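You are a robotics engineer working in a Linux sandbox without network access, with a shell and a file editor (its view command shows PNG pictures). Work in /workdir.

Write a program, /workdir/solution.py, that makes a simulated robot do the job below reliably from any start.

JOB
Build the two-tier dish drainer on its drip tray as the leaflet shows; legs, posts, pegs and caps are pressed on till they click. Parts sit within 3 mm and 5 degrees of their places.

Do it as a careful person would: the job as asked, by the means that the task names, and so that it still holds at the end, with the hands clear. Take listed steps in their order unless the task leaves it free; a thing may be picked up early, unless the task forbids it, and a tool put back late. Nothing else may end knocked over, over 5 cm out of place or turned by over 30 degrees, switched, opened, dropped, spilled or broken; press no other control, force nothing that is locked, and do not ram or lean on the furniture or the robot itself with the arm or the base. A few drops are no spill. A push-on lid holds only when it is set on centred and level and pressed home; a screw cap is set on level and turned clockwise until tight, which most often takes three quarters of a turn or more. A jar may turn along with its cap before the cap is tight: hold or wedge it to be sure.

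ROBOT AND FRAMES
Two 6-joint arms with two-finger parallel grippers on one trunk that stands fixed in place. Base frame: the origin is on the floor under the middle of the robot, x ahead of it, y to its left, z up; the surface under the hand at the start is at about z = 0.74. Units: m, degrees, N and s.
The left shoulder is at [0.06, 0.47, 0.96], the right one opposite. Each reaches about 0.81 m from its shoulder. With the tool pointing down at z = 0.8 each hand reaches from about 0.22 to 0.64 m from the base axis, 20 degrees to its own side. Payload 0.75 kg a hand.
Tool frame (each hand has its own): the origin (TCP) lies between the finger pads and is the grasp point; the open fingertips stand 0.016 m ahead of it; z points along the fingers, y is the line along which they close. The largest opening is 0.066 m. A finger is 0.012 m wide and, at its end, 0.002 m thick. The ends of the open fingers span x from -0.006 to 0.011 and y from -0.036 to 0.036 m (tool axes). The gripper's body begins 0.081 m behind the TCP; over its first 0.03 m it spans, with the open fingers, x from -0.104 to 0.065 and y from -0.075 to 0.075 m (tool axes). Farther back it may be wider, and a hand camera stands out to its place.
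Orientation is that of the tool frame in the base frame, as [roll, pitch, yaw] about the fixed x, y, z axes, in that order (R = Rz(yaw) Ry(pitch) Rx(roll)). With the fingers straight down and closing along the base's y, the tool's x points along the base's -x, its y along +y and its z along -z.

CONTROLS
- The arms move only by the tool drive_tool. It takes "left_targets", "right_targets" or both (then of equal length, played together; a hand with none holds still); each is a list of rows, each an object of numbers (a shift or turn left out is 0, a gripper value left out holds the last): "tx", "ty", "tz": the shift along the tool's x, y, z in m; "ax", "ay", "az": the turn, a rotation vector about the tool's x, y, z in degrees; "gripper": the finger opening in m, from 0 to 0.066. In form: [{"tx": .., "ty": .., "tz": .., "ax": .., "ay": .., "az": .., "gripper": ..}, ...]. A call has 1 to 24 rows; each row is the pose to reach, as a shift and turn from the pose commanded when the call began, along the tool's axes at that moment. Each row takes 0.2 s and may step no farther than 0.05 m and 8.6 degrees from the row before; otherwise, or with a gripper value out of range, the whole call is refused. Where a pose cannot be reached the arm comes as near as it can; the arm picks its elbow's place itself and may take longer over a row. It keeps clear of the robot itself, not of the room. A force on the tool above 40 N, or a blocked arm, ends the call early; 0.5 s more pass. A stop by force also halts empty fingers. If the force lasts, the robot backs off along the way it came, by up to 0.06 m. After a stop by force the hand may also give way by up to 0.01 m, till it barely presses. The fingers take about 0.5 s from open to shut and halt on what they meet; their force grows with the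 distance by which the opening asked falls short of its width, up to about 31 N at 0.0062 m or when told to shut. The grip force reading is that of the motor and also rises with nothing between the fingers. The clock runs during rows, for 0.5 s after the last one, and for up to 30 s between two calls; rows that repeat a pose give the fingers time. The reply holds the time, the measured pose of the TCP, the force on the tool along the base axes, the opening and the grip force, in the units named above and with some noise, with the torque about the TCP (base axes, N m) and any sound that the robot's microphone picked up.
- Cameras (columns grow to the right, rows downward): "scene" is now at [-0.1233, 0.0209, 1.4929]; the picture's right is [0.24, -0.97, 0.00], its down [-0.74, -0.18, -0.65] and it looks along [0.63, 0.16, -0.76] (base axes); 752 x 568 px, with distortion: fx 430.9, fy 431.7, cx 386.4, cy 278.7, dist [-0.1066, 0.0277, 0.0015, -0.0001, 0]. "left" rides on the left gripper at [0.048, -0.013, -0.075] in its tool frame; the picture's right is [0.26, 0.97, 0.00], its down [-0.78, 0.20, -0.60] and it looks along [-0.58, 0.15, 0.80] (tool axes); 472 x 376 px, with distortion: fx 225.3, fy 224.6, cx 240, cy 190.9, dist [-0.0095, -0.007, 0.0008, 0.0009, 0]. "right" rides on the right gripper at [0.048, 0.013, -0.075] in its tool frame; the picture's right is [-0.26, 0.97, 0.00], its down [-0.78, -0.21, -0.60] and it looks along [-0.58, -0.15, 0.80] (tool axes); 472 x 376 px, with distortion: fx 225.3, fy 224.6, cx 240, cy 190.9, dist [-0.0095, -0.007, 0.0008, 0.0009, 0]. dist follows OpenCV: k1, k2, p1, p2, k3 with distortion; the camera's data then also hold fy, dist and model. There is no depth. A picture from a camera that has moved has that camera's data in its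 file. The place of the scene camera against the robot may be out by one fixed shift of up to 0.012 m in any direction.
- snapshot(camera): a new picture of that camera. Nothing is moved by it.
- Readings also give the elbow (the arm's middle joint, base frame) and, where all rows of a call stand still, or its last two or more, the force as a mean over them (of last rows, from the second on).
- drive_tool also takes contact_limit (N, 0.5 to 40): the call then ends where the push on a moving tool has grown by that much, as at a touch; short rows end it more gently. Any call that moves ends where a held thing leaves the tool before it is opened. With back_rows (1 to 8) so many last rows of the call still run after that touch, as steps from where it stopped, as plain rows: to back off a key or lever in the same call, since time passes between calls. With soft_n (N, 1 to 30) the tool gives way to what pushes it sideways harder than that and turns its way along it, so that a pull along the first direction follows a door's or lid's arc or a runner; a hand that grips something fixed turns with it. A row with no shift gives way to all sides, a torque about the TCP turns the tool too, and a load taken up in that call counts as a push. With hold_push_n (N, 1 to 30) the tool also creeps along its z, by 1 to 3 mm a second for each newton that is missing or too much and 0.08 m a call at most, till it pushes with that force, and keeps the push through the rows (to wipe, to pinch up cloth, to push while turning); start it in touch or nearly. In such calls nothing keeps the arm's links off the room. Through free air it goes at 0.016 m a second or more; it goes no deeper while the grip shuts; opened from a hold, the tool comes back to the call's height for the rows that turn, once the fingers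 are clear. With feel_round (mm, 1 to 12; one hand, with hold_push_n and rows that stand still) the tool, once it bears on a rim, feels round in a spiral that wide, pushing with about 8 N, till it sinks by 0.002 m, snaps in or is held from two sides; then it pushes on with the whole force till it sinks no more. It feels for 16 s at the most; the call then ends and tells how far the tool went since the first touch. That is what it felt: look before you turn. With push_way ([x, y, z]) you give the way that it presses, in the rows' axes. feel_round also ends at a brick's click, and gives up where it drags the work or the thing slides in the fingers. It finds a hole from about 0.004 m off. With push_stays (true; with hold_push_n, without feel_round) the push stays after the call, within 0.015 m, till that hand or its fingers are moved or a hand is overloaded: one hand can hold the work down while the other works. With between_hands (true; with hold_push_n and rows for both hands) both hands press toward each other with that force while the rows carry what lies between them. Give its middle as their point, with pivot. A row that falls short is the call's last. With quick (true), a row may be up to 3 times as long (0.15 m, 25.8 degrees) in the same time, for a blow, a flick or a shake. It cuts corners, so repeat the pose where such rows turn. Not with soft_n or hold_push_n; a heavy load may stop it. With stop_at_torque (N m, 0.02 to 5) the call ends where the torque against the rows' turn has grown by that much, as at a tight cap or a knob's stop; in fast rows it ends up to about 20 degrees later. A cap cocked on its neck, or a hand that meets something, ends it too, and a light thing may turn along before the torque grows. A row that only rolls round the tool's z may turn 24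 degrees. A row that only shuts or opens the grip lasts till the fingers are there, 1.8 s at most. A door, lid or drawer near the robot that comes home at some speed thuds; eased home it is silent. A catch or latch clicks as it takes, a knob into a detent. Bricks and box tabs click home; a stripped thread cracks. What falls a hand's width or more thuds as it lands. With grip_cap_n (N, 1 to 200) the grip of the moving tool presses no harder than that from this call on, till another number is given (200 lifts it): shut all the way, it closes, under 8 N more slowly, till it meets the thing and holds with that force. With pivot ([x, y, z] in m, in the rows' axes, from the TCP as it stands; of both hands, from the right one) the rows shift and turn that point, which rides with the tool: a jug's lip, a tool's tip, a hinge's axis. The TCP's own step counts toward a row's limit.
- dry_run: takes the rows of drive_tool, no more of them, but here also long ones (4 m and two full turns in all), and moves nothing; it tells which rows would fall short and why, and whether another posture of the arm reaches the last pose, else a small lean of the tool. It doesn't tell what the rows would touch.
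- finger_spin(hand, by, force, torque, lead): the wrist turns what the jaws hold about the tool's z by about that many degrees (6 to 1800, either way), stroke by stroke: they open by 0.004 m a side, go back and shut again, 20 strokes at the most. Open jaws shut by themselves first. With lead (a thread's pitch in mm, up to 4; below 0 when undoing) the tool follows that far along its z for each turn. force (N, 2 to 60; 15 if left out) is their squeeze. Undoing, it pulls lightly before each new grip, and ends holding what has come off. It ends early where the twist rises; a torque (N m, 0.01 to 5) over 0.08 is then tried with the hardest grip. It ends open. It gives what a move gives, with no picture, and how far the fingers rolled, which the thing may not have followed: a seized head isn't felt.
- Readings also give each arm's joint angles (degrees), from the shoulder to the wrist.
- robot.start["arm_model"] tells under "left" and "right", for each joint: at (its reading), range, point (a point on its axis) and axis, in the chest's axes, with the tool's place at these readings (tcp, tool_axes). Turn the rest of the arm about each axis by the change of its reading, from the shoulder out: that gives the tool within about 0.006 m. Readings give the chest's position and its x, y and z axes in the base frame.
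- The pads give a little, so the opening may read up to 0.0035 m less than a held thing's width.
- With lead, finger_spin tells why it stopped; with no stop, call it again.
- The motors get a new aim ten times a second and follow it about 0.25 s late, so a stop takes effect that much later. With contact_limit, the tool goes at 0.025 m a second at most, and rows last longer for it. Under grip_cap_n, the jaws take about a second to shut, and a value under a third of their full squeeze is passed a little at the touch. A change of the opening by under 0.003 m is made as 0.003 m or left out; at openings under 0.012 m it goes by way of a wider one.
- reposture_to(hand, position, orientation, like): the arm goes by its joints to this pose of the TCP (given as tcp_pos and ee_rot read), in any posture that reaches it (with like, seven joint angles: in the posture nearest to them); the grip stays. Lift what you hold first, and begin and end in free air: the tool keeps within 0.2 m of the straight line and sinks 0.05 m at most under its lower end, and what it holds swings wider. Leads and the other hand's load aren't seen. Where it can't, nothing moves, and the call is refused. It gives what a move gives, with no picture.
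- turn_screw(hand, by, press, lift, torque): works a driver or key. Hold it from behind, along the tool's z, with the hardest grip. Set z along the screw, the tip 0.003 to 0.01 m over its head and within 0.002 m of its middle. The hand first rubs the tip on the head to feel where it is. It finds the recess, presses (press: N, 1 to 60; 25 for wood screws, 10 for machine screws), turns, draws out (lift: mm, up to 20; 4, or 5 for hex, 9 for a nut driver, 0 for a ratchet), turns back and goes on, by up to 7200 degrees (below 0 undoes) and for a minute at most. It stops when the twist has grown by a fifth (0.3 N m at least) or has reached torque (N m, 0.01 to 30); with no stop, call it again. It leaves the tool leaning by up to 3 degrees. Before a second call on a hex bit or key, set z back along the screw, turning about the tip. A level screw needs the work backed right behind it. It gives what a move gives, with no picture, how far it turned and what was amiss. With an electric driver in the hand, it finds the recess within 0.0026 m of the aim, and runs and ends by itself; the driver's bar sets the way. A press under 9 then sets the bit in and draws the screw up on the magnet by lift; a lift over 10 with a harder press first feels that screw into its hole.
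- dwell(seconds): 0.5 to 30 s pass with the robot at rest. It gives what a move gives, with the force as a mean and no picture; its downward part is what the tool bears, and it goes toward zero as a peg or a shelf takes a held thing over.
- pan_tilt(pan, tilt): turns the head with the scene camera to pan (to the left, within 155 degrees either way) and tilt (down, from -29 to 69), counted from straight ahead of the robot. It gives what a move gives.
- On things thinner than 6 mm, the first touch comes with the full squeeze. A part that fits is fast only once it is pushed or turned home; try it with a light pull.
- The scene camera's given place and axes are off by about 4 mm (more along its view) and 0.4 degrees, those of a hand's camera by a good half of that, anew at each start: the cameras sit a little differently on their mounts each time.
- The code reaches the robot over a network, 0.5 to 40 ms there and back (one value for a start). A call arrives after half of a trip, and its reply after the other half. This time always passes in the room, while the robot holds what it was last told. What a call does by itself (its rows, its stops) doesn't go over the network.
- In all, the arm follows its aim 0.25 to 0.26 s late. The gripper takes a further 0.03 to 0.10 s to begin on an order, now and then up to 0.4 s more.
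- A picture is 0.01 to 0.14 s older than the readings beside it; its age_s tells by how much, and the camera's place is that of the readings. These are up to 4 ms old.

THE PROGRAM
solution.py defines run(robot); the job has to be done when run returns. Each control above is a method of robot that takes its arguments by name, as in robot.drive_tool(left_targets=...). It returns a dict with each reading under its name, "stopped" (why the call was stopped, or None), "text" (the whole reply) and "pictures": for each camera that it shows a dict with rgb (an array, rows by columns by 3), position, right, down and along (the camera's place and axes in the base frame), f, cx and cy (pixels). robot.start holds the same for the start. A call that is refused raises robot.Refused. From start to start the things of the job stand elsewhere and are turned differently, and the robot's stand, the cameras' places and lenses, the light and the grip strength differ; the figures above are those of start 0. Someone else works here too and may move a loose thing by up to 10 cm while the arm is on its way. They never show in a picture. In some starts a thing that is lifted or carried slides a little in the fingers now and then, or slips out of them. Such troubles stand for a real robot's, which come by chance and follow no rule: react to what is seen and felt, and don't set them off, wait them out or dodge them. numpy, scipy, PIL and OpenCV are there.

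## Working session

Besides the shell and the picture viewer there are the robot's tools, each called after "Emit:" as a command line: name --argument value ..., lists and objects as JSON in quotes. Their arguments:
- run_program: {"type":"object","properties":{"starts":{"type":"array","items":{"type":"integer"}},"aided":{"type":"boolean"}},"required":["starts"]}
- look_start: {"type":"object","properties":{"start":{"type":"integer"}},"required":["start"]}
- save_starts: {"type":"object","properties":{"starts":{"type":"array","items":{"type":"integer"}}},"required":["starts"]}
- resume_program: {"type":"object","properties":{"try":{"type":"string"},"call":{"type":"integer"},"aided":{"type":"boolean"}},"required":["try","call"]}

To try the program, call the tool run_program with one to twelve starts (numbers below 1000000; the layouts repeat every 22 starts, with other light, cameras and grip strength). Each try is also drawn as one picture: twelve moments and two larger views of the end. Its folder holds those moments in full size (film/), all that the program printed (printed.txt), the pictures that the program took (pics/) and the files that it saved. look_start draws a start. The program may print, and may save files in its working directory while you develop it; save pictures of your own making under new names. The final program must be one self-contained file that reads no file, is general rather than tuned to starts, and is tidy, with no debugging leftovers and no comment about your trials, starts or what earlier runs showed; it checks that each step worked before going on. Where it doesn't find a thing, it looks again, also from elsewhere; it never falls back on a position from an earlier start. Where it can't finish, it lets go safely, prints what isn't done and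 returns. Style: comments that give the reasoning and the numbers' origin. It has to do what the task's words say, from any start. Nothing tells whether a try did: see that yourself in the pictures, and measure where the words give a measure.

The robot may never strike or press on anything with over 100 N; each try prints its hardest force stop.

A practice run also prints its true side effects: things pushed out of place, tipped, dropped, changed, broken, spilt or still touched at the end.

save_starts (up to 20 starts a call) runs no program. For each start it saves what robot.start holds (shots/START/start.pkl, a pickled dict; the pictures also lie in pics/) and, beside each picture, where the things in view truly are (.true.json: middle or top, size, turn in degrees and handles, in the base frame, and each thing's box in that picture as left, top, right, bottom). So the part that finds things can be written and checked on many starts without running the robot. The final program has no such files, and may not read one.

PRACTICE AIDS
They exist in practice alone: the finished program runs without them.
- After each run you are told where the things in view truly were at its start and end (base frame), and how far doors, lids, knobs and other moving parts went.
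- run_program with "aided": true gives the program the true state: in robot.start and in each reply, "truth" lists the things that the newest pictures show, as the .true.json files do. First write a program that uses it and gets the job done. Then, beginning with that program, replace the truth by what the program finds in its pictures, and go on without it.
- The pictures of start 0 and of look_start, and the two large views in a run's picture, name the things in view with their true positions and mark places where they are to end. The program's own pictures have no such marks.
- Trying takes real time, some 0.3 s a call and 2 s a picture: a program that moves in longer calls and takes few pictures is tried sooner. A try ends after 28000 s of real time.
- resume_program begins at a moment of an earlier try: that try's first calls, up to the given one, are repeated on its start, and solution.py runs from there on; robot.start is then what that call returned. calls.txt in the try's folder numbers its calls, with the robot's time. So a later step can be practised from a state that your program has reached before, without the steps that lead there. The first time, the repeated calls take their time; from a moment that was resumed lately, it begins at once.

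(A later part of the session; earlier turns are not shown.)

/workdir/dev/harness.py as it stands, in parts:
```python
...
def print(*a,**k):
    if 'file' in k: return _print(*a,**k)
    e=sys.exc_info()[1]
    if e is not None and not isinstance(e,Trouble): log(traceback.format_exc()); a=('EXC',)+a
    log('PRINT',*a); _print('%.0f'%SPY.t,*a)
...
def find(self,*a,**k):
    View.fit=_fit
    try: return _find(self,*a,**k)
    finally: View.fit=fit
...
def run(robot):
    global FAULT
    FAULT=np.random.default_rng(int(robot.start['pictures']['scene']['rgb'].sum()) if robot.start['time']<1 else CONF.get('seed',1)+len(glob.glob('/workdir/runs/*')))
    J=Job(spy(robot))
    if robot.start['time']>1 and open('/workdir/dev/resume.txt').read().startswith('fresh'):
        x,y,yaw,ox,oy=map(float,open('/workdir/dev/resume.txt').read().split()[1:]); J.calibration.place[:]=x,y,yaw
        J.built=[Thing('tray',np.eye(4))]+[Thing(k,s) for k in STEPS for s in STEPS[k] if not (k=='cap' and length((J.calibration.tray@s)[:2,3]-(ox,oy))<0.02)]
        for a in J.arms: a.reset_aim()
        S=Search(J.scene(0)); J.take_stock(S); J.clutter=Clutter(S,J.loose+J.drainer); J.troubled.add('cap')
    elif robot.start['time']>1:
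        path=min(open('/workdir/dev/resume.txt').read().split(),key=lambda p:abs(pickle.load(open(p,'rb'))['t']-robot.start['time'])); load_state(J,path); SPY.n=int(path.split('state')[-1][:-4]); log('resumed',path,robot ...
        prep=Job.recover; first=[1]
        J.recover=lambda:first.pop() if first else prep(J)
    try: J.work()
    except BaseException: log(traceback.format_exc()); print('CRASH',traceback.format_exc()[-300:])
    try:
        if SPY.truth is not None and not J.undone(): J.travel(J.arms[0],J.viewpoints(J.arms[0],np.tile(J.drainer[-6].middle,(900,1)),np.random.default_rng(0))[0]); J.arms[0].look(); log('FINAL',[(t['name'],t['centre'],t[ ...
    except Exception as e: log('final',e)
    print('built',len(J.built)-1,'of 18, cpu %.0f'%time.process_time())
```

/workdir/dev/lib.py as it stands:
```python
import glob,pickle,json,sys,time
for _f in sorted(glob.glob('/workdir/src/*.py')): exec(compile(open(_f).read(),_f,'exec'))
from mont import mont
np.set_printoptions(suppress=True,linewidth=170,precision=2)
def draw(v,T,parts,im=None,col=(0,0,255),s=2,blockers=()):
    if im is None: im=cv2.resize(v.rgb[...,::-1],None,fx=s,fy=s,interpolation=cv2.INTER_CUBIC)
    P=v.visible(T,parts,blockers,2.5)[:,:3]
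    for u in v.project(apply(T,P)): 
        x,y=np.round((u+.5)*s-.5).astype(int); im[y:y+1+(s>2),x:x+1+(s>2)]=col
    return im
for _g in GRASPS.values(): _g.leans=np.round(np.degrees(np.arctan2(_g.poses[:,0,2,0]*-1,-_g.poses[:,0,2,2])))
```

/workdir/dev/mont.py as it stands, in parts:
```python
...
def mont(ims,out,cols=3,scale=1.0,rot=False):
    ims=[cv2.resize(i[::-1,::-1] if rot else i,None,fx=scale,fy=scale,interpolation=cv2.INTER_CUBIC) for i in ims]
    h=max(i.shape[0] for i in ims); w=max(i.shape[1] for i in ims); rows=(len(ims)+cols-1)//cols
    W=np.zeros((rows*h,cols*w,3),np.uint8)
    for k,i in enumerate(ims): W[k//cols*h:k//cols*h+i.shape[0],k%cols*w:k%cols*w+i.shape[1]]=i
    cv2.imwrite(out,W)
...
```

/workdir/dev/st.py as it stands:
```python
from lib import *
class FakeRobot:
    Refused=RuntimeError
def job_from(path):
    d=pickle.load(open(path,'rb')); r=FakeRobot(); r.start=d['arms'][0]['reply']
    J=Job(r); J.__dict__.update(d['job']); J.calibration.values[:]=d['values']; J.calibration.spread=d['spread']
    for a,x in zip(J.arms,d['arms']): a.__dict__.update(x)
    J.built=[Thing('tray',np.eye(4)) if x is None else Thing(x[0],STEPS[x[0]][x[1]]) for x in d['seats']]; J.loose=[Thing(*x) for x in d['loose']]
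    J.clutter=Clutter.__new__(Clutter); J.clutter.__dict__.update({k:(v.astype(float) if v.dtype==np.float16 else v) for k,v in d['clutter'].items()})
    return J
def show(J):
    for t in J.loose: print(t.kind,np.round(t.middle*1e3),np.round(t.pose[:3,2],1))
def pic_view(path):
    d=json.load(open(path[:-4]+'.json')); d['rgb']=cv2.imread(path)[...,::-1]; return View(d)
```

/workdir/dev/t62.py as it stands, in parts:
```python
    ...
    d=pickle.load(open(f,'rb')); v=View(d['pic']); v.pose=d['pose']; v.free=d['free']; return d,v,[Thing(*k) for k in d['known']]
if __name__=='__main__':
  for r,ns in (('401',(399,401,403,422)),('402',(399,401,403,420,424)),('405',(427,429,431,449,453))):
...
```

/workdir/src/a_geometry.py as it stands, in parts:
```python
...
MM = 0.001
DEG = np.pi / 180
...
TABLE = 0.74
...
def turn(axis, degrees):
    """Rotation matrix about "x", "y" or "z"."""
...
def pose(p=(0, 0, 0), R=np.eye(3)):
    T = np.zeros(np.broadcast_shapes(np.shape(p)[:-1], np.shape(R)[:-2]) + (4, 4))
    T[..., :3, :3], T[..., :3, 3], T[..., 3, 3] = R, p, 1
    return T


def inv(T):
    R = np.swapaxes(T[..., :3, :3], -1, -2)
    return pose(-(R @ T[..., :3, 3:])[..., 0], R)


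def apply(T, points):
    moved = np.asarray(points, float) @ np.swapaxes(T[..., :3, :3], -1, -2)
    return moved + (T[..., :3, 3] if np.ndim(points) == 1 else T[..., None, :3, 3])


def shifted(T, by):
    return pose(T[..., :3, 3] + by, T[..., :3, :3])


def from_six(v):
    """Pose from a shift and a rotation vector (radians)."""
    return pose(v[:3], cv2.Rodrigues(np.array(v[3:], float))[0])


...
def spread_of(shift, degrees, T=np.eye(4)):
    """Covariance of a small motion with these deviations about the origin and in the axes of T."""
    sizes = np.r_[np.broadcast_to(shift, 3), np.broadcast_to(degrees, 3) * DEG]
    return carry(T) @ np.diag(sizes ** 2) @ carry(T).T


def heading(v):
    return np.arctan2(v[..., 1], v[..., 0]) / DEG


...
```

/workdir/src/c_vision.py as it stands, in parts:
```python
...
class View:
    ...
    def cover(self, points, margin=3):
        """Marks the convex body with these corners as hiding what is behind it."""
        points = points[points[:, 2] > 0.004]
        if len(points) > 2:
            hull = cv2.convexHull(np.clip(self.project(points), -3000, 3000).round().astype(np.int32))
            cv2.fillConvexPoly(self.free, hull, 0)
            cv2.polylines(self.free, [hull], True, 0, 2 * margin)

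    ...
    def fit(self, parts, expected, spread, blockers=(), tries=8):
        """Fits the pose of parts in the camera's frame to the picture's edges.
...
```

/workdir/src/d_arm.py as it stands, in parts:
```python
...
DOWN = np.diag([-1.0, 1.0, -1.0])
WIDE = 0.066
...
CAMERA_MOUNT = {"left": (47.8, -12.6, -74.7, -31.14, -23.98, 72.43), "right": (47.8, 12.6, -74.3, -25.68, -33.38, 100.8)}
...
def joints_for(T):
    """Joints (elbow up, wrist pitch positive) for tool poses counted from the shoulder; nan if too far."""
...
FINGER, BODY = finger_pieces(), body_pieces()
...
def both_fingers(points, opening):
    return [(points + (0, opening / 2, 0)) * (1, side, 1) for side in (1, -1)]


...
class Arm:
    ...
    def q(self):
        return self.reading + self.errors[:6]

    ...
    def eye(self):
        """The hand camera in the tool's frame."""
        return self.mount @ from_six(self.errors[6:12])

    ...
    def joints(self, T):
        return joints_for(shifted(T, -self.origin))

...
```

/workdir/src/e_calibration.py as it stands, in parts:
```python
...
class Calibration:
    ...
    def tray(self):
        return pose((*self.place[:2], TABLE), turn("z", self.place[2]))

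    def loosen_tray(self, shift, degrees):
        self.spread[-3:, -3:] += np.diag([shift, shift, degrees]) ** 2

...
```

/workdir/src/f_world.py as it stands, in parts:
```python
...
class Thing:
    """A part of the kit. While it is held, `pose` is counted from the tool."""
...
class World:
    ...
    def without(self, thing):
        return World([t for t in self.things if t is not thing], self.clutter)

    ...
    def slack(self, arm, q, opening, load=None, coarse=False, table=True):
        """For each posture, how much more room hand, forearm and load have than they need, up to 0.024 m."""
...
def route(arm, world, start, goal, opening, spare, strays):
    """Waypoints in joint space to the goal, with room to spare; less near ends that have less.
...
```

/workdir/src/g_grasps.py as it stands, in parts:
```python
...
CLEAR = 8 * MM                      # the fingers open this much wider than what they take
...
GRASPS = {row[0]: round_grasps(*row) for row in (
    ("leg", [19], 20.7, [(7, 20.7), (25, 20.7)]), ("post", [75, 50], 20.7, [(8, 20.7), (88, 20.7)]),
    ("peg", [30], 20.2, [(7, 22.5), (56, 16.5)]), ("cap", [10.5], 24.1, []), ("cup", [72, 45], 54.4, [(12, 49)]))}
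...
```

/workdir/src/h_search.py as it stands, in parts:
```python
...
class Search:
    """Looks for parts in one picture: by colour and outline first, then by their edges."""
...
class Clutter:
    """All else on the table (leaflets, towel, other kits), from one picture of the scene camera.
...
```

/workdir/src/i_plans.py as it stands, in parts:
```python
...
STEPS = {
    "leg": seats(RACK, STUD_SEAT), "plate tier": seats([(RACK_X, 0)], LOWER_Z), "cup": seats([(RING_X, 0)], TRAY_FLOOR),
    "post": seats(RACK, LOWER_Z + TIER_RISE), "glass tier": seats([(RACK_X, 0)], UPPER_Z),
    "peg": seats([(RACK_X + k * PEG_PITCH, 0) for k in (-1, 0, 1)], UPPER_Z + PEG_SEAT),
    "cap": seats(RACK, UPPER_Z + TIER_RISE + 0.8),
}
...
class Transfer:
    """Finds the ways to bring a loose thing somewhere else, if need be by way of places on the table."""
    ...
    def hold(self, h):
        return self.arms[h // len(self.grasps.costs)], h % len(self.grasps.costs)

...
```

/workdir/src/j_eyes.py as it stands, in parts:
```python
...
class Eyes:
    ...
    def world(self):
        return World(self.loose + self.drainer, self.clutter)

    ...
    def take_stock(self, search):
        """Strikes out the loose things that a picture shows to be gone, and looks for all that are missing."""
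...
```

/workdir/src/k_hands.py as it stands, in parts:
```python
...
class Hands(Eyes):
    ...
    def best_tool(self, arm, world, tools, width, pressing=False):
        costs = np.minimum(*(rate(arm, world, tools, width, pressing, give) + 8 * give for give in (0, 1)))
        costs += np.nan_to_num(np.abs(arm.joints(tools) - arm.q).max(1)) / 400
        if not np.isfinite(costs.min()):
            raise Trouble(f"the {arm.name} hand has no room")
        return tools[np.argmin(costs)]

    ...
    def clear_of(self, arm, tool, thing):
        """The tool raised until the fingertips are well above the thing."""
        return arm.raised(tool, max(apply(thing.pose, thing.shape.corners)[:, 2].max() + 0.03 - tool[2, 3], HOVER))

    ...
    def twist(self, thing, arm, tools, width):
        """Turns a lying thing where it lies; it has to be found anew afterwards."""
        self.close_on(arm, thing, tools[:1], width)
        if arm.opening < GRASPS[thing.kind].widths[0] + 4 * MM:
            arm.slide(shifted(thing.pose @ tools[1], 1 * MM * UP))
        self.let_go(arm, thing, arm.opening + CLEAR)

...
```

View /tmp/m.png

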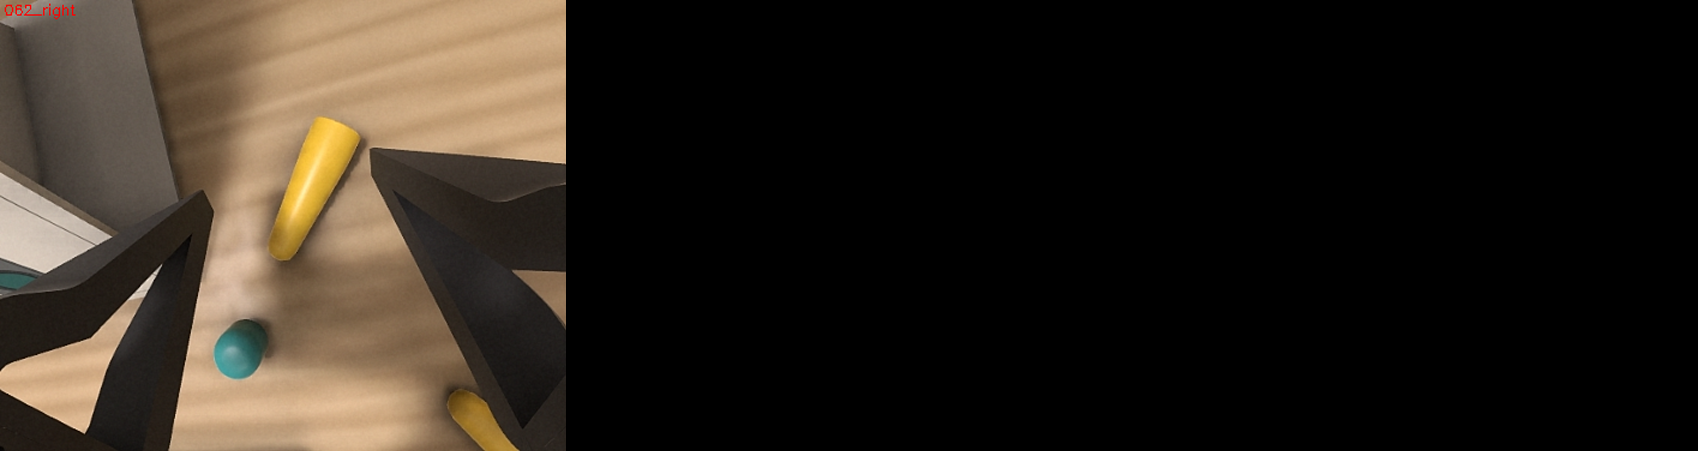

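```bash
cd /workdir && sed -n 40,57p runs/048_start608/calls.txt | tr '\n' ';'; echo; cat > dev/t80.py <<'EOF'
from st import *
def tool_of(path,name):
    v=pic_view(path); return v.pose@inv(from_six(np.array(CAMERA_MOUNT[name])*np.repeat([MM,DEG],3)))
if __name__=='__main__':
  for p in ('048_start608/pics/062','048_start600/pics/456','048_start600/pics/462','048_start600/pics/464'):
    T=tool_of('/workdir/runs/'+p+'_right.png','right'); print(p,T[:3,3]*1e3,joints_for(shifted(T,-np.array([.06,-.47,.96]))))
EOF
cd dev && python t80.py; cat ../src/h_search.py | sed -n 1,327p
```

```text
40 111.2 s drive_tool;41 111.3 s snapshot;42 115.3 s drive_tool;43 115.3 s snapshot;44 126.2 s snapshot;45 134.0 s drive_tool;46 136.0 s drive_tool;47 136.0 s snapshot;48 138.2 s drive_tool;49 139.9 s drive_tool;50 141.1 s drive_tool;51 146.6 s drive_tool;52 151.9 s drive_tool;53 157.3 s drive_tool;54 162.6 s drive_tool;55 166.9 s drive_tool;56 167.7 s reposture_to;57 168.6 s drive_tool;
048_start608/pics/062 [ 713.12 -306.27  792.9 ] [  17.1    57.33   55.48  -18.45   34.22 -143.89]
048_start600/pics/456 [ 365.33 -341.22  794.49] [ 22.83  20.29 119.12   0.09  47.52  17.78]
048_start600/pics/462 [ 359.65 -341.06  791.88] [ 23.13  20.28 119.98   0.33  47.18  16.9 ]
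048_start600/pics/464 [ 535.58 -387.21  793.44] [ 12.85  40.43  81.43  -8.17  62.14 -44.21]
# ---------------------------------------------------------------- finding things by colour

BOARD = 8 * MM   # the posts come standing on a board this thick
STANDING = ("post", "cap", "cup")   # how the parts come; legs and pegs come lying
FLOORS = {"tray": TRAY_FLOOR * MM, "plate tier": 20 * MM, "glass tier": 5 * MM}   # where a fallen part lies
DIP = {"peg": 4.5, "cup": -2.4}   # degrees by which a tapered part's axis sinks when it lies


def ramp(x, zero, one):
    return np.clip((x - zero) / (one - zero), 0, 1)


def wood_colour(view, rgb):
    """The wooden table's colour in a picture: the warmest large area where the table has to be.

    In a warm light the wall, and even the tray, come near to it.
    """
    v, u = np.indices(view.free.shape)[:, ::4, ::4].reshape(2, -1)
    depth, (r, g, b) = view.on_level(np.c_[u, v], TABLE)[:, 0], rgb[v, u].T
    warm = (depth > EDGE) & (depth < 0.8) & (r > g) & (r < 1.4 * g) & (b < 0.9 * g) & (b > 0.55 * g) & (g > 70)
    if warm.mean() < 0.02:
        return np.float32([198, 171, 136])   # its mean over cameras and lights
    return np.median(rgb[v, u][warm & (b / g < np.percentile((b / g)[warm], 20) + 0.07)], 0)


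def colours(view):
    """How much each pixel looks like each kind of thing (0 to 1).

    Colours count as logarithms of ratios to the wooden table's, which takes out the camera's
    cast and the light's strength. Against it, red and blue are at (-0.12, 0.21) in greys, at
    (-0.26, 0.29) in the blue parts and at (-0.4, 0.12) in the green table; a paler camera shrinks all alike.
    """
    rgb = cv2.GaussianBlur(view.rgb.astype(np.float32), (0, 0), 0.5) + 12
    ratio = np.log(rgb / wood_colour(view, rgb))
    red, light, blue = ratio[..., 0] - ratio[..., 1], ratio[..., 1], ratio[..., 2] - ratio[..., 1]
    red = np.where(rgb[..., 0] > 256, np.maximum(red, 0), red)   # overexposed, it is more than it shows
    teal = ramp(red + blue, -0.2, -0.5) * ramp(red, -0.1, -0.3)
    bluish = ramp(red + 0.72 * blue, 0.01, -0.035) * ramp(blue + 0.4 * red, 0.05, 0.12)
    grey = ramp(blue, 0.06, 0.15) * ramp(red, -0.32, -0.22) * ramp(red, 0.15, 0.0)
    warm = ramp(np.abs(blue), 0.13, 0.08) * ramp(red, -0.12, -0.07) * ramp(red, 0.4, 0.3)
    paint = {"peg": ramp(blue, -0.15, -0.42) * ramp(red, 0.35, 0.2), "cap": teal, "post": bluish * (1 - teal),
             "leg": ramp(light, -0.15, -0.6) * np.maximum(grey, ramp(light, -0.8, -1.1)) * (1 - teal) * (1 - 0.6 * bluish),
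             "tray": grey, "glass tier": grey * ramp(light, -0.5, -0.1),
             "wood": warm * ramp(light, -1.3, -1.0),
             "green": ramp(np.abs(red + 0.4), 0.2, 0.15) * ramp(blue, 0.22, 0.17) * ramp(light, -0.8, -0.6)}
    paint["cup"], paint["plate tier"] = paint["cap"], paint["post"]
    for kind in ("plate tier", "glass tier"):   # the table shows between the slats
        paint[kind] = cv2.morphologyEx(paint[kind], cv2.MORPH_CLOSE, np.ones((7, 7), np.uint8))
    return paint


def is_round(kind):
    return not len(SHAPES[kind].boxes)


def on_table(point):
    return EDGE - 0.02 < point[0] < 0.93 and abs(point[1]) < 0.8


def at_rest(kind, R, floor=TABLE):
    """The pose with this orientation that stands on the floor, with its middle over the origin."""
    shape = SHAPES[kind]
    middle = R @ (shape.low + shape.high) / 2
    return pose((-middle[0], -middle[1], floor - (shape.corners @ R[2]).min()), R)


def attitudes(kind, step=15):
    """The ways in which a part can rest, the usual one first; each with its yaws, `step` degrees apart."""
    if not is_round(kind):
        return [turn("z", np.arange(0, 180, step))]
    standing, lying = np.eye(3)[None], turn("z", np.arange(0, 360, step)) @ turn("y", 90 + DIP.get(kind, 0))
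    return [standing, lying] if kind in STANDING else [lying, standing]


def reversed_of(thing):
    """The same outline, end for end."""
    R = turn("x" if is_round(thing.kind) and abs(thing.pose[2, 2]) > 0.5 else "z", 180) @ thing.pose[:3, :3]
    return Thing(thing.kind, pose(thing.middle - R @ (thing.shape.low + thing.shape.high) / 2, R))


def lodgings(thing, eye, world):
    """Where on its line of sight a thing that is turned so comes to rest: on the table, or on other things."""
    toward, lowest = eye - thing.middle, TABLE - apply(thing.pose, thing.shape.corners)[:, 2].min()
    T = shifted(thing.pose, np.outer(lowest + np.arange(0, 0.22, 0.004), toward / toward[2]))
    free = world.distance(apply(T, SKINS[thing.kind]).reshape(-1, 3), 0.005).reshape(len(T), -1).min(1) > -3 * MM
    return [Thing(thing.kind, P) for P in T[free & ~np.r_[False, free[:-1]]]]


def about(thing_pose, point, shift, degrees):
    """Covariance, in a thing's own axes, of deviations (mm) along the outer axes about an outer point."""
    return spread_of(np.multiply(shift, MM), degrees, inv(thing_pose) @ pose(point))


def blockers(view, things):
    return [(t.shape, inv(view.pose) @ t.pose) for t in things
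            if angle(t.middle - view.pose[:3, 3], view.pose[:3, 2]) < 75 or not is_round(t.kind)]


def silhouette(view, thing, margin=0):
    """(window of the picture, share of each pixel in it that the thing covers); drawn three times as fine."""
    T = inv(view.pose) @ thing.pose
    pieces = [view.project(apply(T, piece)) for piece in
              (thing.shape.pieces if is_round(thing.kind) else [thing.shape.corners])]
    size = view.free.shape[::-1]
    low = np.clip(np.vstack(pieces).min(0) - margin - 1, 0, np.subtract(size, 1)).astype(int)
    high = np.clip(np.vstack(pieces).max(0) + margin + 2, low + 1, size).astype(int)
    fine = np.zeros(3 * (high - low)[::-1], np.uint8)
    for piece in pieces:
        cv2.fillConvexPoly(fine, cv2.convexHull(np.clip(3 * (piece - low) + 1, -9000, 9000).round().astype(np.int32)), 255)
    cover = cv2.resize(fine, tuple(high - low), interpolation=cv2.INTER_AREA).astype(np.float32) / 255
    return np.s_[low[1]:high[1], low[0]:high[0]], cover


def covered(view, things, margin):
    """The pixels that these things may cover."""
    mask = np.zeros(view.free.shape, np.uint8)
    for thing in things:
        if apply(inv(view.pose), thing.middle)[2] > 0.02:
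            window, cover = silhouette(view, thing)
            mask[window] |= cover > 0.3
    return cv2.dilate(mask, np.ones((2 * margin + 1,) * 2, np.uint8)) > 0


def stencil(view, thing):
    """Weights that give the mean inside a thing's outline less the mean on a band round it."""
    band = max(2, int(view.focal[0] * 6 * MM / length(thing.middle - view.pose[:3, 3])))
    window, inside = silhouette(view, thing, band + 1)
    ring = cv2.dilate(inside, np.ones((2 * band + 1,) * 2, np.uint8)) - inside
    return window, inside / max(inside.sum(), 1), ring / max(ring.sum(), 1)


class Search:
    """Looks for parts in one picture: by colour and outline first, then by their edges."""

    def __init__(self, view):
        self.view, self.paint = view, colours(view)

    def likeness(self, thing, hidden):
        """(share in sight, its colour inside less that round it, share of table round it)."""
        window, inside, ring = stencil(self.view, thing)
        seen, paint = ~hidden[window] & (self.view.free[window] > 0), self.paint[thing.kind][window]
        table = np.maximum(self.paint["wood"][window], 0.6 * self.paint["green"][window])
        inside, ring = inside * seen, ring * seen
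        mean = lambda values, weights: (values * weights).sum() / (weights.sum() + 1e-3)
        return inside.sum(), mean(paint, inside) - mean(paint, ring), mean(table, ring)

    def patches(self, kind, hidden, floor, allowed):
        """For each patch of this kind's colour and each attitude: (attitude, thing that fits it best)."""
        view, shape = self.view, SHAPES[kind]
        paint = self.paint[kind] * ~hidden * view.free
        scale = view.focal[0] / max(1.3 * (view.pose[2, 3] - floor), 0.1)   # pixels per metre, roughly
        width, reach = scale * 2 * shape.high[1], int(scale * 0.4 * (shape.high - shape.low).max()) + 3
        blurred = cv2.GaussianBlur(paint, (0, 0), width / 3)
        v, u = np.nonzero((blurred > 0.15) & (blurred == cv2.dilate(blurred, np.ones((int(width) | 1,) * 2, np.uint8))))
        # What is hidden speaks neither for nor much against a part.
        padded = cv2.copyMakeBorder(np.where(hidden | (view.free == 0), np.float32(0.3), paint), *[reach] * 4,
                                    cv2.BORDER_CONSTANT, value=0.3)

        def put(R, pixel):
            T = at_rest(kind, R, floor + BOARD * (kind == "post" and R[2, 2] > 0.9 and floor == TABLE))
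            return Thing(kind, shifted(T, view.on_level(pixel, Thing(kind, T).middle[2])[0] * (1, 1, 0)))

        def matched(R, pixel):
            (rows, columns), inside, ring = stencil(view, put(R, pixel))
            scores = cv2.matchTemplate(padded[rows.start:rows.stop + 2 * reach, columns.start:columns.stop + 2 * reach],
                                       inside - ring, cv2.TM_CCORR)
            # The outline has to keep the patch's own pixel inside, or it would jump to a neighbour.
            u, v = pixel - (columns.start, rows.start)
            keeps = np.pad(inside, reach)[v:v + 2 * reach + 1, u:u + 2 * reach + 1][::-1, ::-1] > 0
            _, score, _, where = cv2.minMaxLoc(scores, keeps.astype(np.uint8))
            return score, put(R, pixel + where - reach)

        peaks = [p for p in np.c_[u, v][np.argsort(-blurred[v, u])] if allowed(put(np.eye(3), p).middle)]
        return [(i, max((matched(R, peak) for R in yaws), key=lambda m: m[0])[1])
                for peak in peaks[:40] for i, yaws in enumerate(attitudes(kind))]

    def fitted(self, thing, others, shifts, turns):
        """(share of its edges found, thing) for one that may be off by so much (mm, degrees; base axes)."""
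        fit = self.view.fit([(thing.shape, np.eye(4))], inv(self.view.pose) @ thing.pose,
                            about(thing.pose, thing.middle, shifts, turns), blockers(self.view, others))
        return fit.share, Thing(thing.kind, self.view.pose @ fit.pose)

    def refit(self, thing, others, shifts, turns, flipped=False):
        """The same, for one that may also lie end for end; standing, only if it may have `flipped`."""
        hidden, fitted = covered(self.view, others, 1), []
        lying = is_round(thing.kind) and thing.pose[2, 2] < 0.5
        for way in [thing] + [reversed_of(thing)] * bool(lying or thing.kind == "tray" or flipped):
            share, seen = self.fitted(way, others, shifts, turns)
            fitted.append((share + 2 * self.likeness(seen, hidden)[1] + way.lead, share, seen))
        score, share, seen = max(fitted, key=lambda f: f[0])
        seen.lead = score - min(f[0] for f in fitted)
        return share, seen

    def hole(self, cap):
        """How well a cap's hole shows where it should (-0.5 to 0.5); it is 0.2 to 0.6 as bright as its rim."""
        T = inv(self.view.pose) @ cap.pose
        rings = (self.view.project(apply(T, radius * MM * level(np.arange(0, 360, 30)))) for radius in (4, 10))
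        inner, rim = (np.median(ndimage.map_coordinates(self.view.rgb[..., 1], ring.T[::-1], order=1)) for ring in rings)
        facing = unit(T[:3, 3]) @ T[:3, 2]
        return ramp(facing, 0.05, 0.3) * (ramp(inner / (rim + 1), 1, 0.7) - 0.5)

    def refit_cap(self, cap, others, shifts, floor):
        """(share, thing) for a cap that may have fallen on this floor. From afar it looks alike however it rests.

        It can rest on its foot, its side, and anywhere on its dome. Of the two attitudes that have
        the same outline, only one shows the hole.
        """
        hidden, fitted = covered(self.view, others, 1), []
        for tilt in (0, 90, 120, 150, 180):
            for R in turn("z", np.arange(0, 360, 30) if tilt % 180 else [0]) @ turn("y", tilt):
                way = Thing("cap", shifted(at_rest("cap", R, floor), cap.middle * (1, 1, 0)))
                share, seen = self.fitted(way, others, shifts, (4, 4, 12))
                usual = 0.06 * (tilt == 0)
                fitted.append((share + self.likeness(seen, hidden)[1] + 0.3 * self.hole(seen) + usual, share, seen))
        return max(fitted, key=lambda f: f[0])[1:]

    def misses(self, thing, others):
        """Whether the thing's place is in sight and does not show it."""
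        seen, colour, _ = self.likeness(thing, covered(self.view, others, 1))
        return seen > 0.6 and colour < 0.2

    def candidates(self, kind, count, known, doubted, support):
        """[(score, thing)] for parts of this kind that rest on the table (support None), the tray or a tier."""
        floor = TABLE if support is None else support.pose[2, 3] + FLOORS[support.kind]
        above = [t for t in known if support is None or (t is not support and t.middle[2] > floor)]
        hidden = covered(self.view, above, 1)

        def allowed(point):
            if support is None:
                return on_table(point)
            return (np.abs(apply(inv(support.pose), point)) < support.shape.high)[:2].all()

        def merit(thing, attitude):
            seen, colour, table = self.likeness(thing, hidden)
            # Posts and tiers may stand before anything; small things before a leaflet are its drawings.
            fits = ramp(table, 0.25, 0.6) if support is None and kind in ("leg", "cap", "peg") else 1
            doubts = sum(t.kind == kind and length(t.middle - thing.middle) < 0.012 for t in doubted)
            # From one side a standing part looks much like one that lies pointing away: the usual way wins.
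            return colour * fits * ramp(seen, 0, 0.4) - 0.2 * attitude - 0.25 * doubts

        rated = [(merit(thing, i), i, thing) for i, thing in self.patches(kind, hidden, floor, allowed)]
        tried, fitted = [], []
        for score, attitude, thing in sorted(rated, key=lambda r: -r[0]):
            if score > 0.1 and len(tried) < 2 * count + 2 and all(length(thing.middle - t) > 0.008 for t in tried):
                tried.append(thing.middle)
                share, thing = self.refit(thing, above, (3, 3, 0.8) if is_round(kind) else (9, 9, 0.8), (0.5, 0.5, 6))
                # The studs and shadows of a support lend edges, and nothing lies inside another thing.
                sunk = World(known).distance(apply(thing.pose, SKINS[kind])).min() < -4 * MM
                fitted.append((merit(thing, attitude) + share - 0.1 * (support is not None) - 0.2 * sunk, thing))
        return fitted

    def find(self, kind, count, known, doubted=(), supports=()):
        """Up to `count` parts of this kind besides the known things, on the table or on these supports."""
        fitted = [c for support in (None, *supports) for c in self.candidates(kind, count, known, doubted, support)]
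        found = []
        for score, thing in sorted(fitted, key=lambda f: -f[0]):
            # True parts score 1 to 1.6, other things up to 0.8.
            if score > 0.87 and len(found) < count and self.likeness(thing, covered(self.view, found, 0))[0] > 0.6:
                found.append(Thing(kind, thing.pose))
        return found

    def find_lodged(self, kind, known, seat):
        """A list with the tier of this kind that has fallen, and may lie aslant on anything, or an empty one."""
        eye, world, hidden = self.view.pose[:3, 3], World(known), self.view.free == 0
        slopes = pose(R=[turn("z", way) @ turn("y", tilt) @ turn("z", -way)
                         for tilt, step in ((0, 360), (14, 90), (33, 45)) for way in range(0, 360, step)])

        def best_of(things, shift, degrees):
            fits = [self.fitted(t, known, (shift,) * 3, (degrees,) * 3) for t in things]
            return sorted(fits, key=lambda f: -f[0])

        patches = sorted(((self.likeness(t, hidden)[1], t) for _, t in self.patches(kind, hidden, TABLE, on_table)),
                         key=lambda p: -p[0])
        starts = [[way for T in thing.pose @ slopes for way in lodgings(Thing(kind, T), eye, world)]
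                  for colour, thing in patches[:2] if colour > 0.15]
        # Over the drainer its colour tells little; there it may hang from about its seat by an edge or a corner.
        sags = apply(slopes, SLEEVES)[..., 2].max(1) - 10 * MM
        starts += [[Thing(kind, T) for T in shifted(seat @ pose(R=turn("z", yaw)) @ slopes, -np.outer(sags, UP))]
                   for yaw in (0, 18, -18)]
        found = [(0.98, [])]   # right fits score 1.05 to 1.5
        for ways in filter(None, starts):
            fits = best_of(ways, 12, 6)
            for _ in range(2):   # a fit that is off by a slat or two gets there from where it ended
                fits = sorted(fits[:2] + best_of([t for _, t in fits[:3]], 16, 5), key=lambda f: -f[0])
            # Its slope shows well, its distance poorly: that follows from what it rests on, if that is known.
            resting = [(share + 0.04, t) for share, t in best_of(lodgings(fits[0][1], eye, world), 4, 2)]
            found += [(share + self.likeness(t, hidden)[1], [t]) for share, t in fits[:1] + resting
                      if share > 0.52 and self.view.shows(apply(inv(self.view.pose) @ t.pose, SKINS[kind])).mean() > 0.7]
        return max(found, key=lambda f: f[0])[1]


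class Clutter:
    """All else on the table (leaflets, towel, other kits), from one picture of the scene camera.

    The picture has no depth. Wherever it does not show the table, a column is taken to stand,
    as high as the picture allows; 0.34 m at most, which is over the leaflets' tops.
    """
    CELL, LOW, SIZE = 0.008, np.array([0.2, -0.9, TABLE]), (90, 226, 50)

    def __init__(self, search, things):
        view, paint = search.view, search.paint
        explained = covered(view, things, 2) | (view.free == 0)
        odd = (np.maximum(paint["wood"], paint["green"]) < 0.4) & ~explained
        # Blurred rims and the seam between the tables drop out; a leaflet's drawings are filled in.
        odd = ndimage.binary_closing(ndimage.binary_opening(odd, np.ones((5, 5))), np.ones((13, 13)))
        cells = self.LOW + self.CELL * np.moveaxis(np.indices(self.SIZE), 0, -1)
        u, v = np.moveaxis(view.project(apply(inv(view.pose), cells.reshape(-1, 3))), -1, 0)

        def at(picture):
            return ndimage.map_coordinates(np.uint8(picture), [v, u], order=0).reshape(self.SIZE) > 0

        heights = np.cumprod(at(odd | explained), 2).sum(2) * self.CELL * at(odd)[..., 0] * (cells[..., 0, 0] > EDGE + 0.02)
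        # A leaflet goes on behind a cup that hides its foot.
        heights = np.minimum(ndimage.grey_closing(heights, (1, 11)), 0.34)
        for post in things:
            if post.kind == "post":   # their board is the table's colour; it is 0.045 m wide, the posts 0.058 m apart
                heights = np.maximum(heights, BOARD * (length((cells[:, :, 0] - post.middle)[..., :2]) < 0.036))
        solid = cells[..., 2] - TABLE < 1.01 * heights[..., None]
        self.gaps = np.minimum(ndimage.distance_transform_edt(~solid) * self.CELL, FAR)
        self.bare = at((paint["wood"] > 0.4) | explained)[..., 0] & (cells[..., 0, 0] > EDGE)

    def distance(self, points):
        cells = np.maximum((points - self.LOW) / self.CELL, (-9, -9, 0)).T
        return ndimage.map_coordinates(self.gaps, cells, order=1, cval=FAR) - 1 * MM

    def over_wood(self, points):
        return ndimage.map_coordinates(np.uint8(self.bare), ((points - self.LOW) / self.CELL).T[:2], order=0) > 0
```

```bash
cd /workdir && ls runs/047_start526/*.pkl | grep state | head -2; ls runs/048_start600/pics | grep scene.png | head -8 | tr '\n' ' '; ls runs/048_start606/pics | grep scene.png | tr '\n' ' '; cat src/e_calibration.py; sed -n 1,200p src/b_shapes.py | grep -n -i "tray\|RING\|RACK" 
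```

```text
runs/047_start526/state119.pkl
runs/047_start526/state146.pkl
000_scene.png 008_scene.png 062_scene.png 063_scene.png 119_scene.png 150_scene.png 186_scene.png 219_scene.png 000_scene.png 008_scene.png 011_scene.png 056_scene.png 059_scene.png 107_scene.png 109_scene.png 111_scene.png 131_scene.png 132_scene.png 170_scene.png 194_scene.png 226_scene.png 258_scene.png 262_scene.png 263_scene.png 264_scene.png 265_scene.png 266_scene.png # ---------------------------------------------------------------- calibration

VIEWS = 7   # so many pictures of the tray bring an arm's errors down to about 1 mm and 0.2 degrees


class Calibration:
    """A Kalman filter on all that the readings get wrong, fed with pictures of the tray.

    The tray is large, rigid and within reach of both arms, so it serves as the target that ties
    both hand cameras and the scene camera together. The deviations are those the robot's
    description gives; most of the hands' 2 to 6 degrees are constant offsets of the joints.
    """

    def __init__(self, arms):
        arm = np.r_[2, 1, 1, 3, 2, 2, [2.5 * MM] * 3, [0.3 * DEG] * 3, 6 * MM, 5 * MM, 3 * MM]
        head = np.r_[4 * MM, 4 * MM, 6 * MM, [0.4 * DEG] * 3, [6 * MM] * 3]
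        self.sizes = np.r_[arm, arm, head, 0.03, 0.03, 5]
        self.values, self.spread = np.zeros(len(self.sizes)), np.diag(self.sizes ** 2)
        arms[0].errors, arms[1].errors, self.head, self.place = np.split(self.values, [15, 30, 39])
        arms[0].views = arms[1].views = 0

    @property
    def tray(self):
        return pose((*self.place[:2], TABLE), turn("z", self.place[2]))

    def loosen_tray(self, shift, degrees):
        self.spread[-3:, -3:] += np.diag([shift, shift, degrees]) ** 2

    def scene_camera(self, given):
        return shifted(given @ from_six(self.head[:6]), self.head[6:])

    def slope(self, function):
        """A pose that depends on the unknowns, and how it moves (in its own axes) with each of them."""
        T, moved = function(), []
        for i, size in enumerate(self.sizes):
            self.values[i] += 1e-3 * size
            moved.append(function())
            self.values[i] -= 1e-3 * size
        return T, to_six(inv(T) @ np.array(moved)).T / (1e-3 * self.sizes)

    def expect(self, camera, play):
        """The tray as `camera()` should see it, its slope, and the covariance of the whole guess."""
        T, slope = self.slope(lambda: inv(camera()) @ self.tray)
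        return T, slope, slope @ self.spread @ slope.T + play

    def play(self, tool):
        """What constant offsets leave unexplained, about the tool and in the tray's axes."""
        return spread_of(0.7 * MM, 0.17, inv(self.tray) @ tool)

    def surprise(self, camera, play, fit, update=False):
        """Chi-square of a fit of the tray against the filter; with `update` the filter takes it in."""
        before = self.values.copy()
        weight = fit.known @ np.linalg.inv(np.eye(6) + play @ fit.known)
        for _ in range(3):
            T, slope = self.slope(lambda: inv(camera()) @ self.tray)
            miss = to_six(inv(T) @ fit.pose) + slope @ (self.values - before)
            trust = weight @ np.linalg.inv(np.eye(6) + slope @ self.spread @ slope.T @ weight)
            gain = self.spread @ slope.T @ trust
            self.values[:] = before + gain @ miss
        if update:
            self.spread = self.spread - gain @ slope @ self.spread
            self.spread = (self.spread + self.spread.T) / 2
        else:
            self.values[:] = before
        return miss @ trust @ miss
20:        ring = level(np.arange(0, 360, 30))
22:            np.vstack([c + r * ring + z * UP for r, z in p[i:i + 2]])
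59:            # A face is seen where normal_r * reach * cos(bearing) exceeds this.
75:                ring = np.c_[centre + r * out + z * UP, -out[:, 1], out[:, 0], zero, zero, zero, np.sign(dark)]
76:                rows.append(ring[(below != above) | crease])
140:RACK_X, RING_X = -35.0, 124.8          # middle of the rack and of the cup's ring along the tray
141:TRAY_FLOOR, STUD_SEAT = 5.9, 10.0
147:def tray_shape():
150:             + rectangle(x - wall, y - wall, TRAY_FLOOR, -1, 1))
151:    stud = [(15, TRAY_FLOOR), (11.9, TRAY_FLOOR), (11.9, STUD_SEAT)] + spigot(5.8, STUD_SEAT, 22.2)
152:    ring = [(35, TRAY_FLOOR), (30.1, TRAY_FLOOR), (30.1, 18.4), (25.5, 18.4), (25.5, TRAY_FLOOR)]
153:    return Shape(lines, [(RACK_X + a, b, stud) for a, b in CORNERS] + [(RING_X, 0, ring)],
154:                 walls(x, y, wall, 0, top) + [((-x, -y, 0), (x, y, TRAY_FLOOR))])
194:    "tray": tray_shape(), "plate tier": tier_shape(True), "glass tier": tier_shape(False),
```

```bash
cd /workdir && sed -n 130,156p src/b_shapes.py; cat > dev/t81.py <<'EOF'
from t80 import *
def state(run,first,last,tray,upto):
    J=job_from('/workdir/runs/047_start526/state119.pkl'); J.calibration.values[:]=0; J.clutter=None; J.loose=[]; J.doubted=[]
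    for a in J.arms: a.mishaps=defaultdict(float); a.load=None; a.opening=WIDE
    v=pic_view('/workdir/runs/%s/pics/%s_scene.png'%(run,first)); S=Search(v)
    T=S.find('tray',1,[])[0].pose; J.calibration.place[:]=*T[:2,3],heading(T[:3,0]); J.built=[Thing('tray',np.eye(4))]
    J.take_stock(S); J.clutter=Clutter(S,J.loose+J.drainer); print('tray',J.calibration.place)
    if last:
        J.loose=[]; J.calibration.place[:]+=tray
        J.built+=[Thing(k,s) for k in STEPS for s in STEPS[k]][:upto]
    return J
if __name__=='__main__':
    J=state('048_start600','062',1,(-0.007,-0.003,0),11); J.built+=[Thing('peg',s) for s in STEPS['peg'][1:]]
    v=pic_view('/workdir/runs/048_start600/pics/579_right.png')
    J.calibration.loosen_tray(0,0)
    f=v.fit([(p.shape,p.pose) for p in J.built],inv(v.pose)@J.calibration.tray,spread_of(15*MM,3),tries=40); print(f.share)
    v.pose=J.calibration.tray@inv(f.pose)
    pegs=Search(v).find('peg',1,J.drainer); J.loose=pegs; show(J)
    for x,y in ((.344,-.391),(.351,-.127),(.287,-.128),(.331,-.073)): J.loose.append(Thing('cap',pose((x,y,TABLE))))
    pickle.dump((J.calibration.place,[(t.kind,t.pose) for t in J.loose]),open('/tmp/s600.pkl','wb'))
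    t=time.time(); tr=Transfer(J.arms,J.world,J.loose[0]); print(np.sort(tr.first)[:20],time.time()-t)
    arm=J.arms[1]; thing=J.loose[0]; park=arm.joints(pose((0.2,-0.66,1.05),turn('z',-55)@DOWN))
    for h in np.argsort(tr.first)[:8]:
        if not np.isfinite(tr.first[h]): break
        a,k=tr.hold(h); G=GRASPS['peg']; arm.reading=park
        tool=J.best_tool(a,J.world.without(thing),thing.pose@G.poses[k],G.widths[k]); above=J.clear_of(a,tool,thing); q=a.joints(above)
        t=time.time(); res=[route(a,J.world,park,q,WIDE,sp,st) is not None for sp in (0.01,0.003) for st in (0,200)]
        print(a.name,G.leans[k],G.points[k],'q',q,'slack',J.world.slack(a,q[None],WIDE,coarse=True)*1e3,J.world.slack(a,q[None],G.widths[k]+CLEAR,coarse=True)*1e3,res,'%.1f'%(time.time()-t))
EOF
cd dev && python t81.py
```

```text
def spigot(radius, z0, z1, chamfer=1.4):
    return [(radius, z0), (radius, z1 - chamfer), (radius - chamfer, z1), (0, z1)]


# ---------------------------------------------------------------- the kit
# Sizes in mm, measured by fitting these outlines to close-up pictures of the parts. Every part
# has its origin in the middle of its underside and z up as it stands in the finished drainer.

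CORNERS = grid((-110, 110), (-65, 65))
SLEEVES = np.c_[CORNERS * MM, np.zeros(4)]   # the mouths of a tier's sleeves (m)
RACK_X, RING_X = -35.0, 124.8          # middle of the rack and of the cup's ring along the tray
TRAY_FLOOR, STUD_SEAT = 5.9, 10.0
LEG_RISE, TIER_RISE, POST_RISE = 30.0, 29.9, 95.1   # from a part's underside to the seat of the next
PEG_PITCH, PEG_SEAT = 65.8, 6.4
WALL_X, WALL_Y, WALL_TOP = 112.8, 67.8, 26.7        # a tier's walls, to their middle


def tray_shape():
    x, y, wall, top = 165.2, 86.0, 2.8, 16.6
    lines = (rectangle(x, y, top, 1, -1) + rectangle(x - wall, y - wall, top, -1, -1) + rectangle(x, y, 2.7)
             + rectangle(x - wall, y - wall, TRAY_FLOOR, -1, 1))
    stud = [(15, TRAY_FLOOR), (11.9, TRAY_FLOOR), (11.9, STUD_SEAT)] + spigot(5.8, STUD_SEAT, 22.2)
    ring = [(35, TRAY_FLOOR), (30.1, TRAY_FLOOR), (30.1, 18.4), (25.5, 18.4), (25.5, TRAY_FLOOR)]
    return Shape(lines, [(RACK_X + a, b, stud) for a, b in CORNERS] + [(RING_X, 0, ring)],
                 walls(x, y, wall, 0, top) + [((-x, -y, 0), (x, y, TRAY_FLOOR))])


tray [  0.49  -0.14 -92.42]
0.4663601618304831
peg [ 667. -131.  750.] [-0.4 -0.9 -0.1]
[inf inf inf inf inf inf inf inf inf inf inf inf inf inf inf inf inf inf inf inf] 0.007640838623046875
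```

```bash
cd /workdir/dev && cat > t82.py <<'EOF'
from t81 import *
J=state('048_start600','062',1,(-0.007,-0.003,0),11); J.built+=[Thing('peg',s) for s in STEPS['peg'][1:]]
out=[]
for n in ('579','482'):
    v=pic_view('/workdir/runs/048_start600/pics/%s_right.png'%n)
    for piece in FINGER:
        for finger in both_fingers(piece,0.03 if n=='579' else 0.066): v.cover(apply(inv(J.arms[1].eye),finger),5)
    parts=[(p.shape,p.pose) for p in J.built[:14 if n=='579' else 12]]
    f=v.fit(parts,inv(v.pose)@J.calibration.tray,spread_of(12*MM,3,inv(J.calibration.tray)@v.pose),tries=80); print(f.share)
    out.append(draw(v,f.pose,parts)); v.pose=J.calibration.tray@inv(f.pose)
    pegs=Search(v).find('peg',1,J.drainer); J.loose=pegs; show(J)
    if not pegs: continue
    for x,y in ((.344,-.391),(.351,-.127),(.287,-.128),(.331,-.073)): J.loose.append(Thing('cap',pose((x,y,TABLE))))
    pickle.dump((J.calibration.place,[(t.kind,t.pose) for t in J.loose]),open('/tmp/s600_%s.pkl'%n,'wb'))
    tr=Transfer(J.arms,J.world,J.loose[0]); print(np.sort(tr.first)[:5]); tw=tr.twist(); thing=J.loose[0]
    if tw:
        a,tools,w=tw; park=a.joints(pose((0.2,-0.66,1.05),turn('z',-55)@DOWN)); a.reading=park
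        tool=thing.pose@tools[0]; above=J.clear_of(a,tool,thing); q=a.joints(above); print('twist',w,q,a.joints(tool),a.joints(thing.pose@tools[1]),above[:3,3]-tool[:3,3])
        print('slack',J.world.slack(a,q[None],WIDE,coarse=True)*1e3,[route(a,J.world,park,q,WIDE,sp,st) is not None for sp in (0.01,0.003) for st in (0,200,1000)])
mont(out,'/tmp/m.png',2)
h=(J.clutter.gaps==0).sum(2)*8
for i in range(50,72,2): print(int(200+8*i),h[i,76:122:2])
EOF
python t82.py
```

```text
tray [  0.49  -0.14 -92.42]
0.6140236971032585
peg [ 667. -130.  749.] [-0.4 -0.9 -0.1]
[inf inf inf inf inf]
twist 0.025801426981345996 [ 21.57  61.02  50.94  40.41  39.43 117.13] [ 21.57  65.47  49.53  42.96  37.16 113.88] [ 21.57  65.47  49.53  42.96  37.16 113.88] [0.   0.   0.04]
slack [1.32] [False, False, False, False, False, False]
0.3907646543460936
peg [ 664. -139.  749.] [-0.3 -0.9 -0.1]
[inf inf inf inf inf]
twist 0.025801426981345996 [ 21.14  60.79  48.71  31.87  45.33 123.18] [ 21.14  64.91  47.77  33.65  42.65 120.7 ] [ 21.14  64.91  47.77  33.65  42.65 120.7 ] [0.   0.   0.04]
slack [0.83] [False, False, False, False, False, False]
600 [0 0 0 0 0 0 0 0 0 0 0 0 0 0 0 0 0 0 0 0 0 0 0]
616 [0 0 0 0 0 0 0 0 0 0 0 0 0 0 0 0 0 0 0 0 0 0 0]
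632 [0 0 0 0 0 0 0 0 0 0 0 0 0 0 0 0 0 0 0 0 0 0 0]
648 [0 0 0 0 0 0 0 0 0 0 0 0 0 0 0 0 0 0 0 0 0 0 0]
664 [0 0 0 0 0 0 0 0 0 0 0 0 0 0 0 0 0 0 0 0 0 0 0]
680 [0 0 0 0 0 0 0 0 0 0 0 0 0 0 0 0 0 0 0 0 0 0 0]
696 [0 0 0 0 0 0 0 0 0 0 0 0 0 0 0 0 0 0 0 0 0 0 0]
712 [120 344 344 344 344 344 344 344 344 344 344 344 344 344 344 344 344 344 344 344 344   0   0]
728 [144 344 344 344 344 344 344 344 344 344 344 344 344 344 344 344 344 344 344 344 344 344 344]
744 [344 344 344 344 344 344 344 344 344 344 344 344 344 344 344 344 344 344 344 344 344 344 344]
760 [344 344 344 344 344 344 344 344 344 344 344 344 344 344 344 344 344 344 344 344 344 344 344]
```

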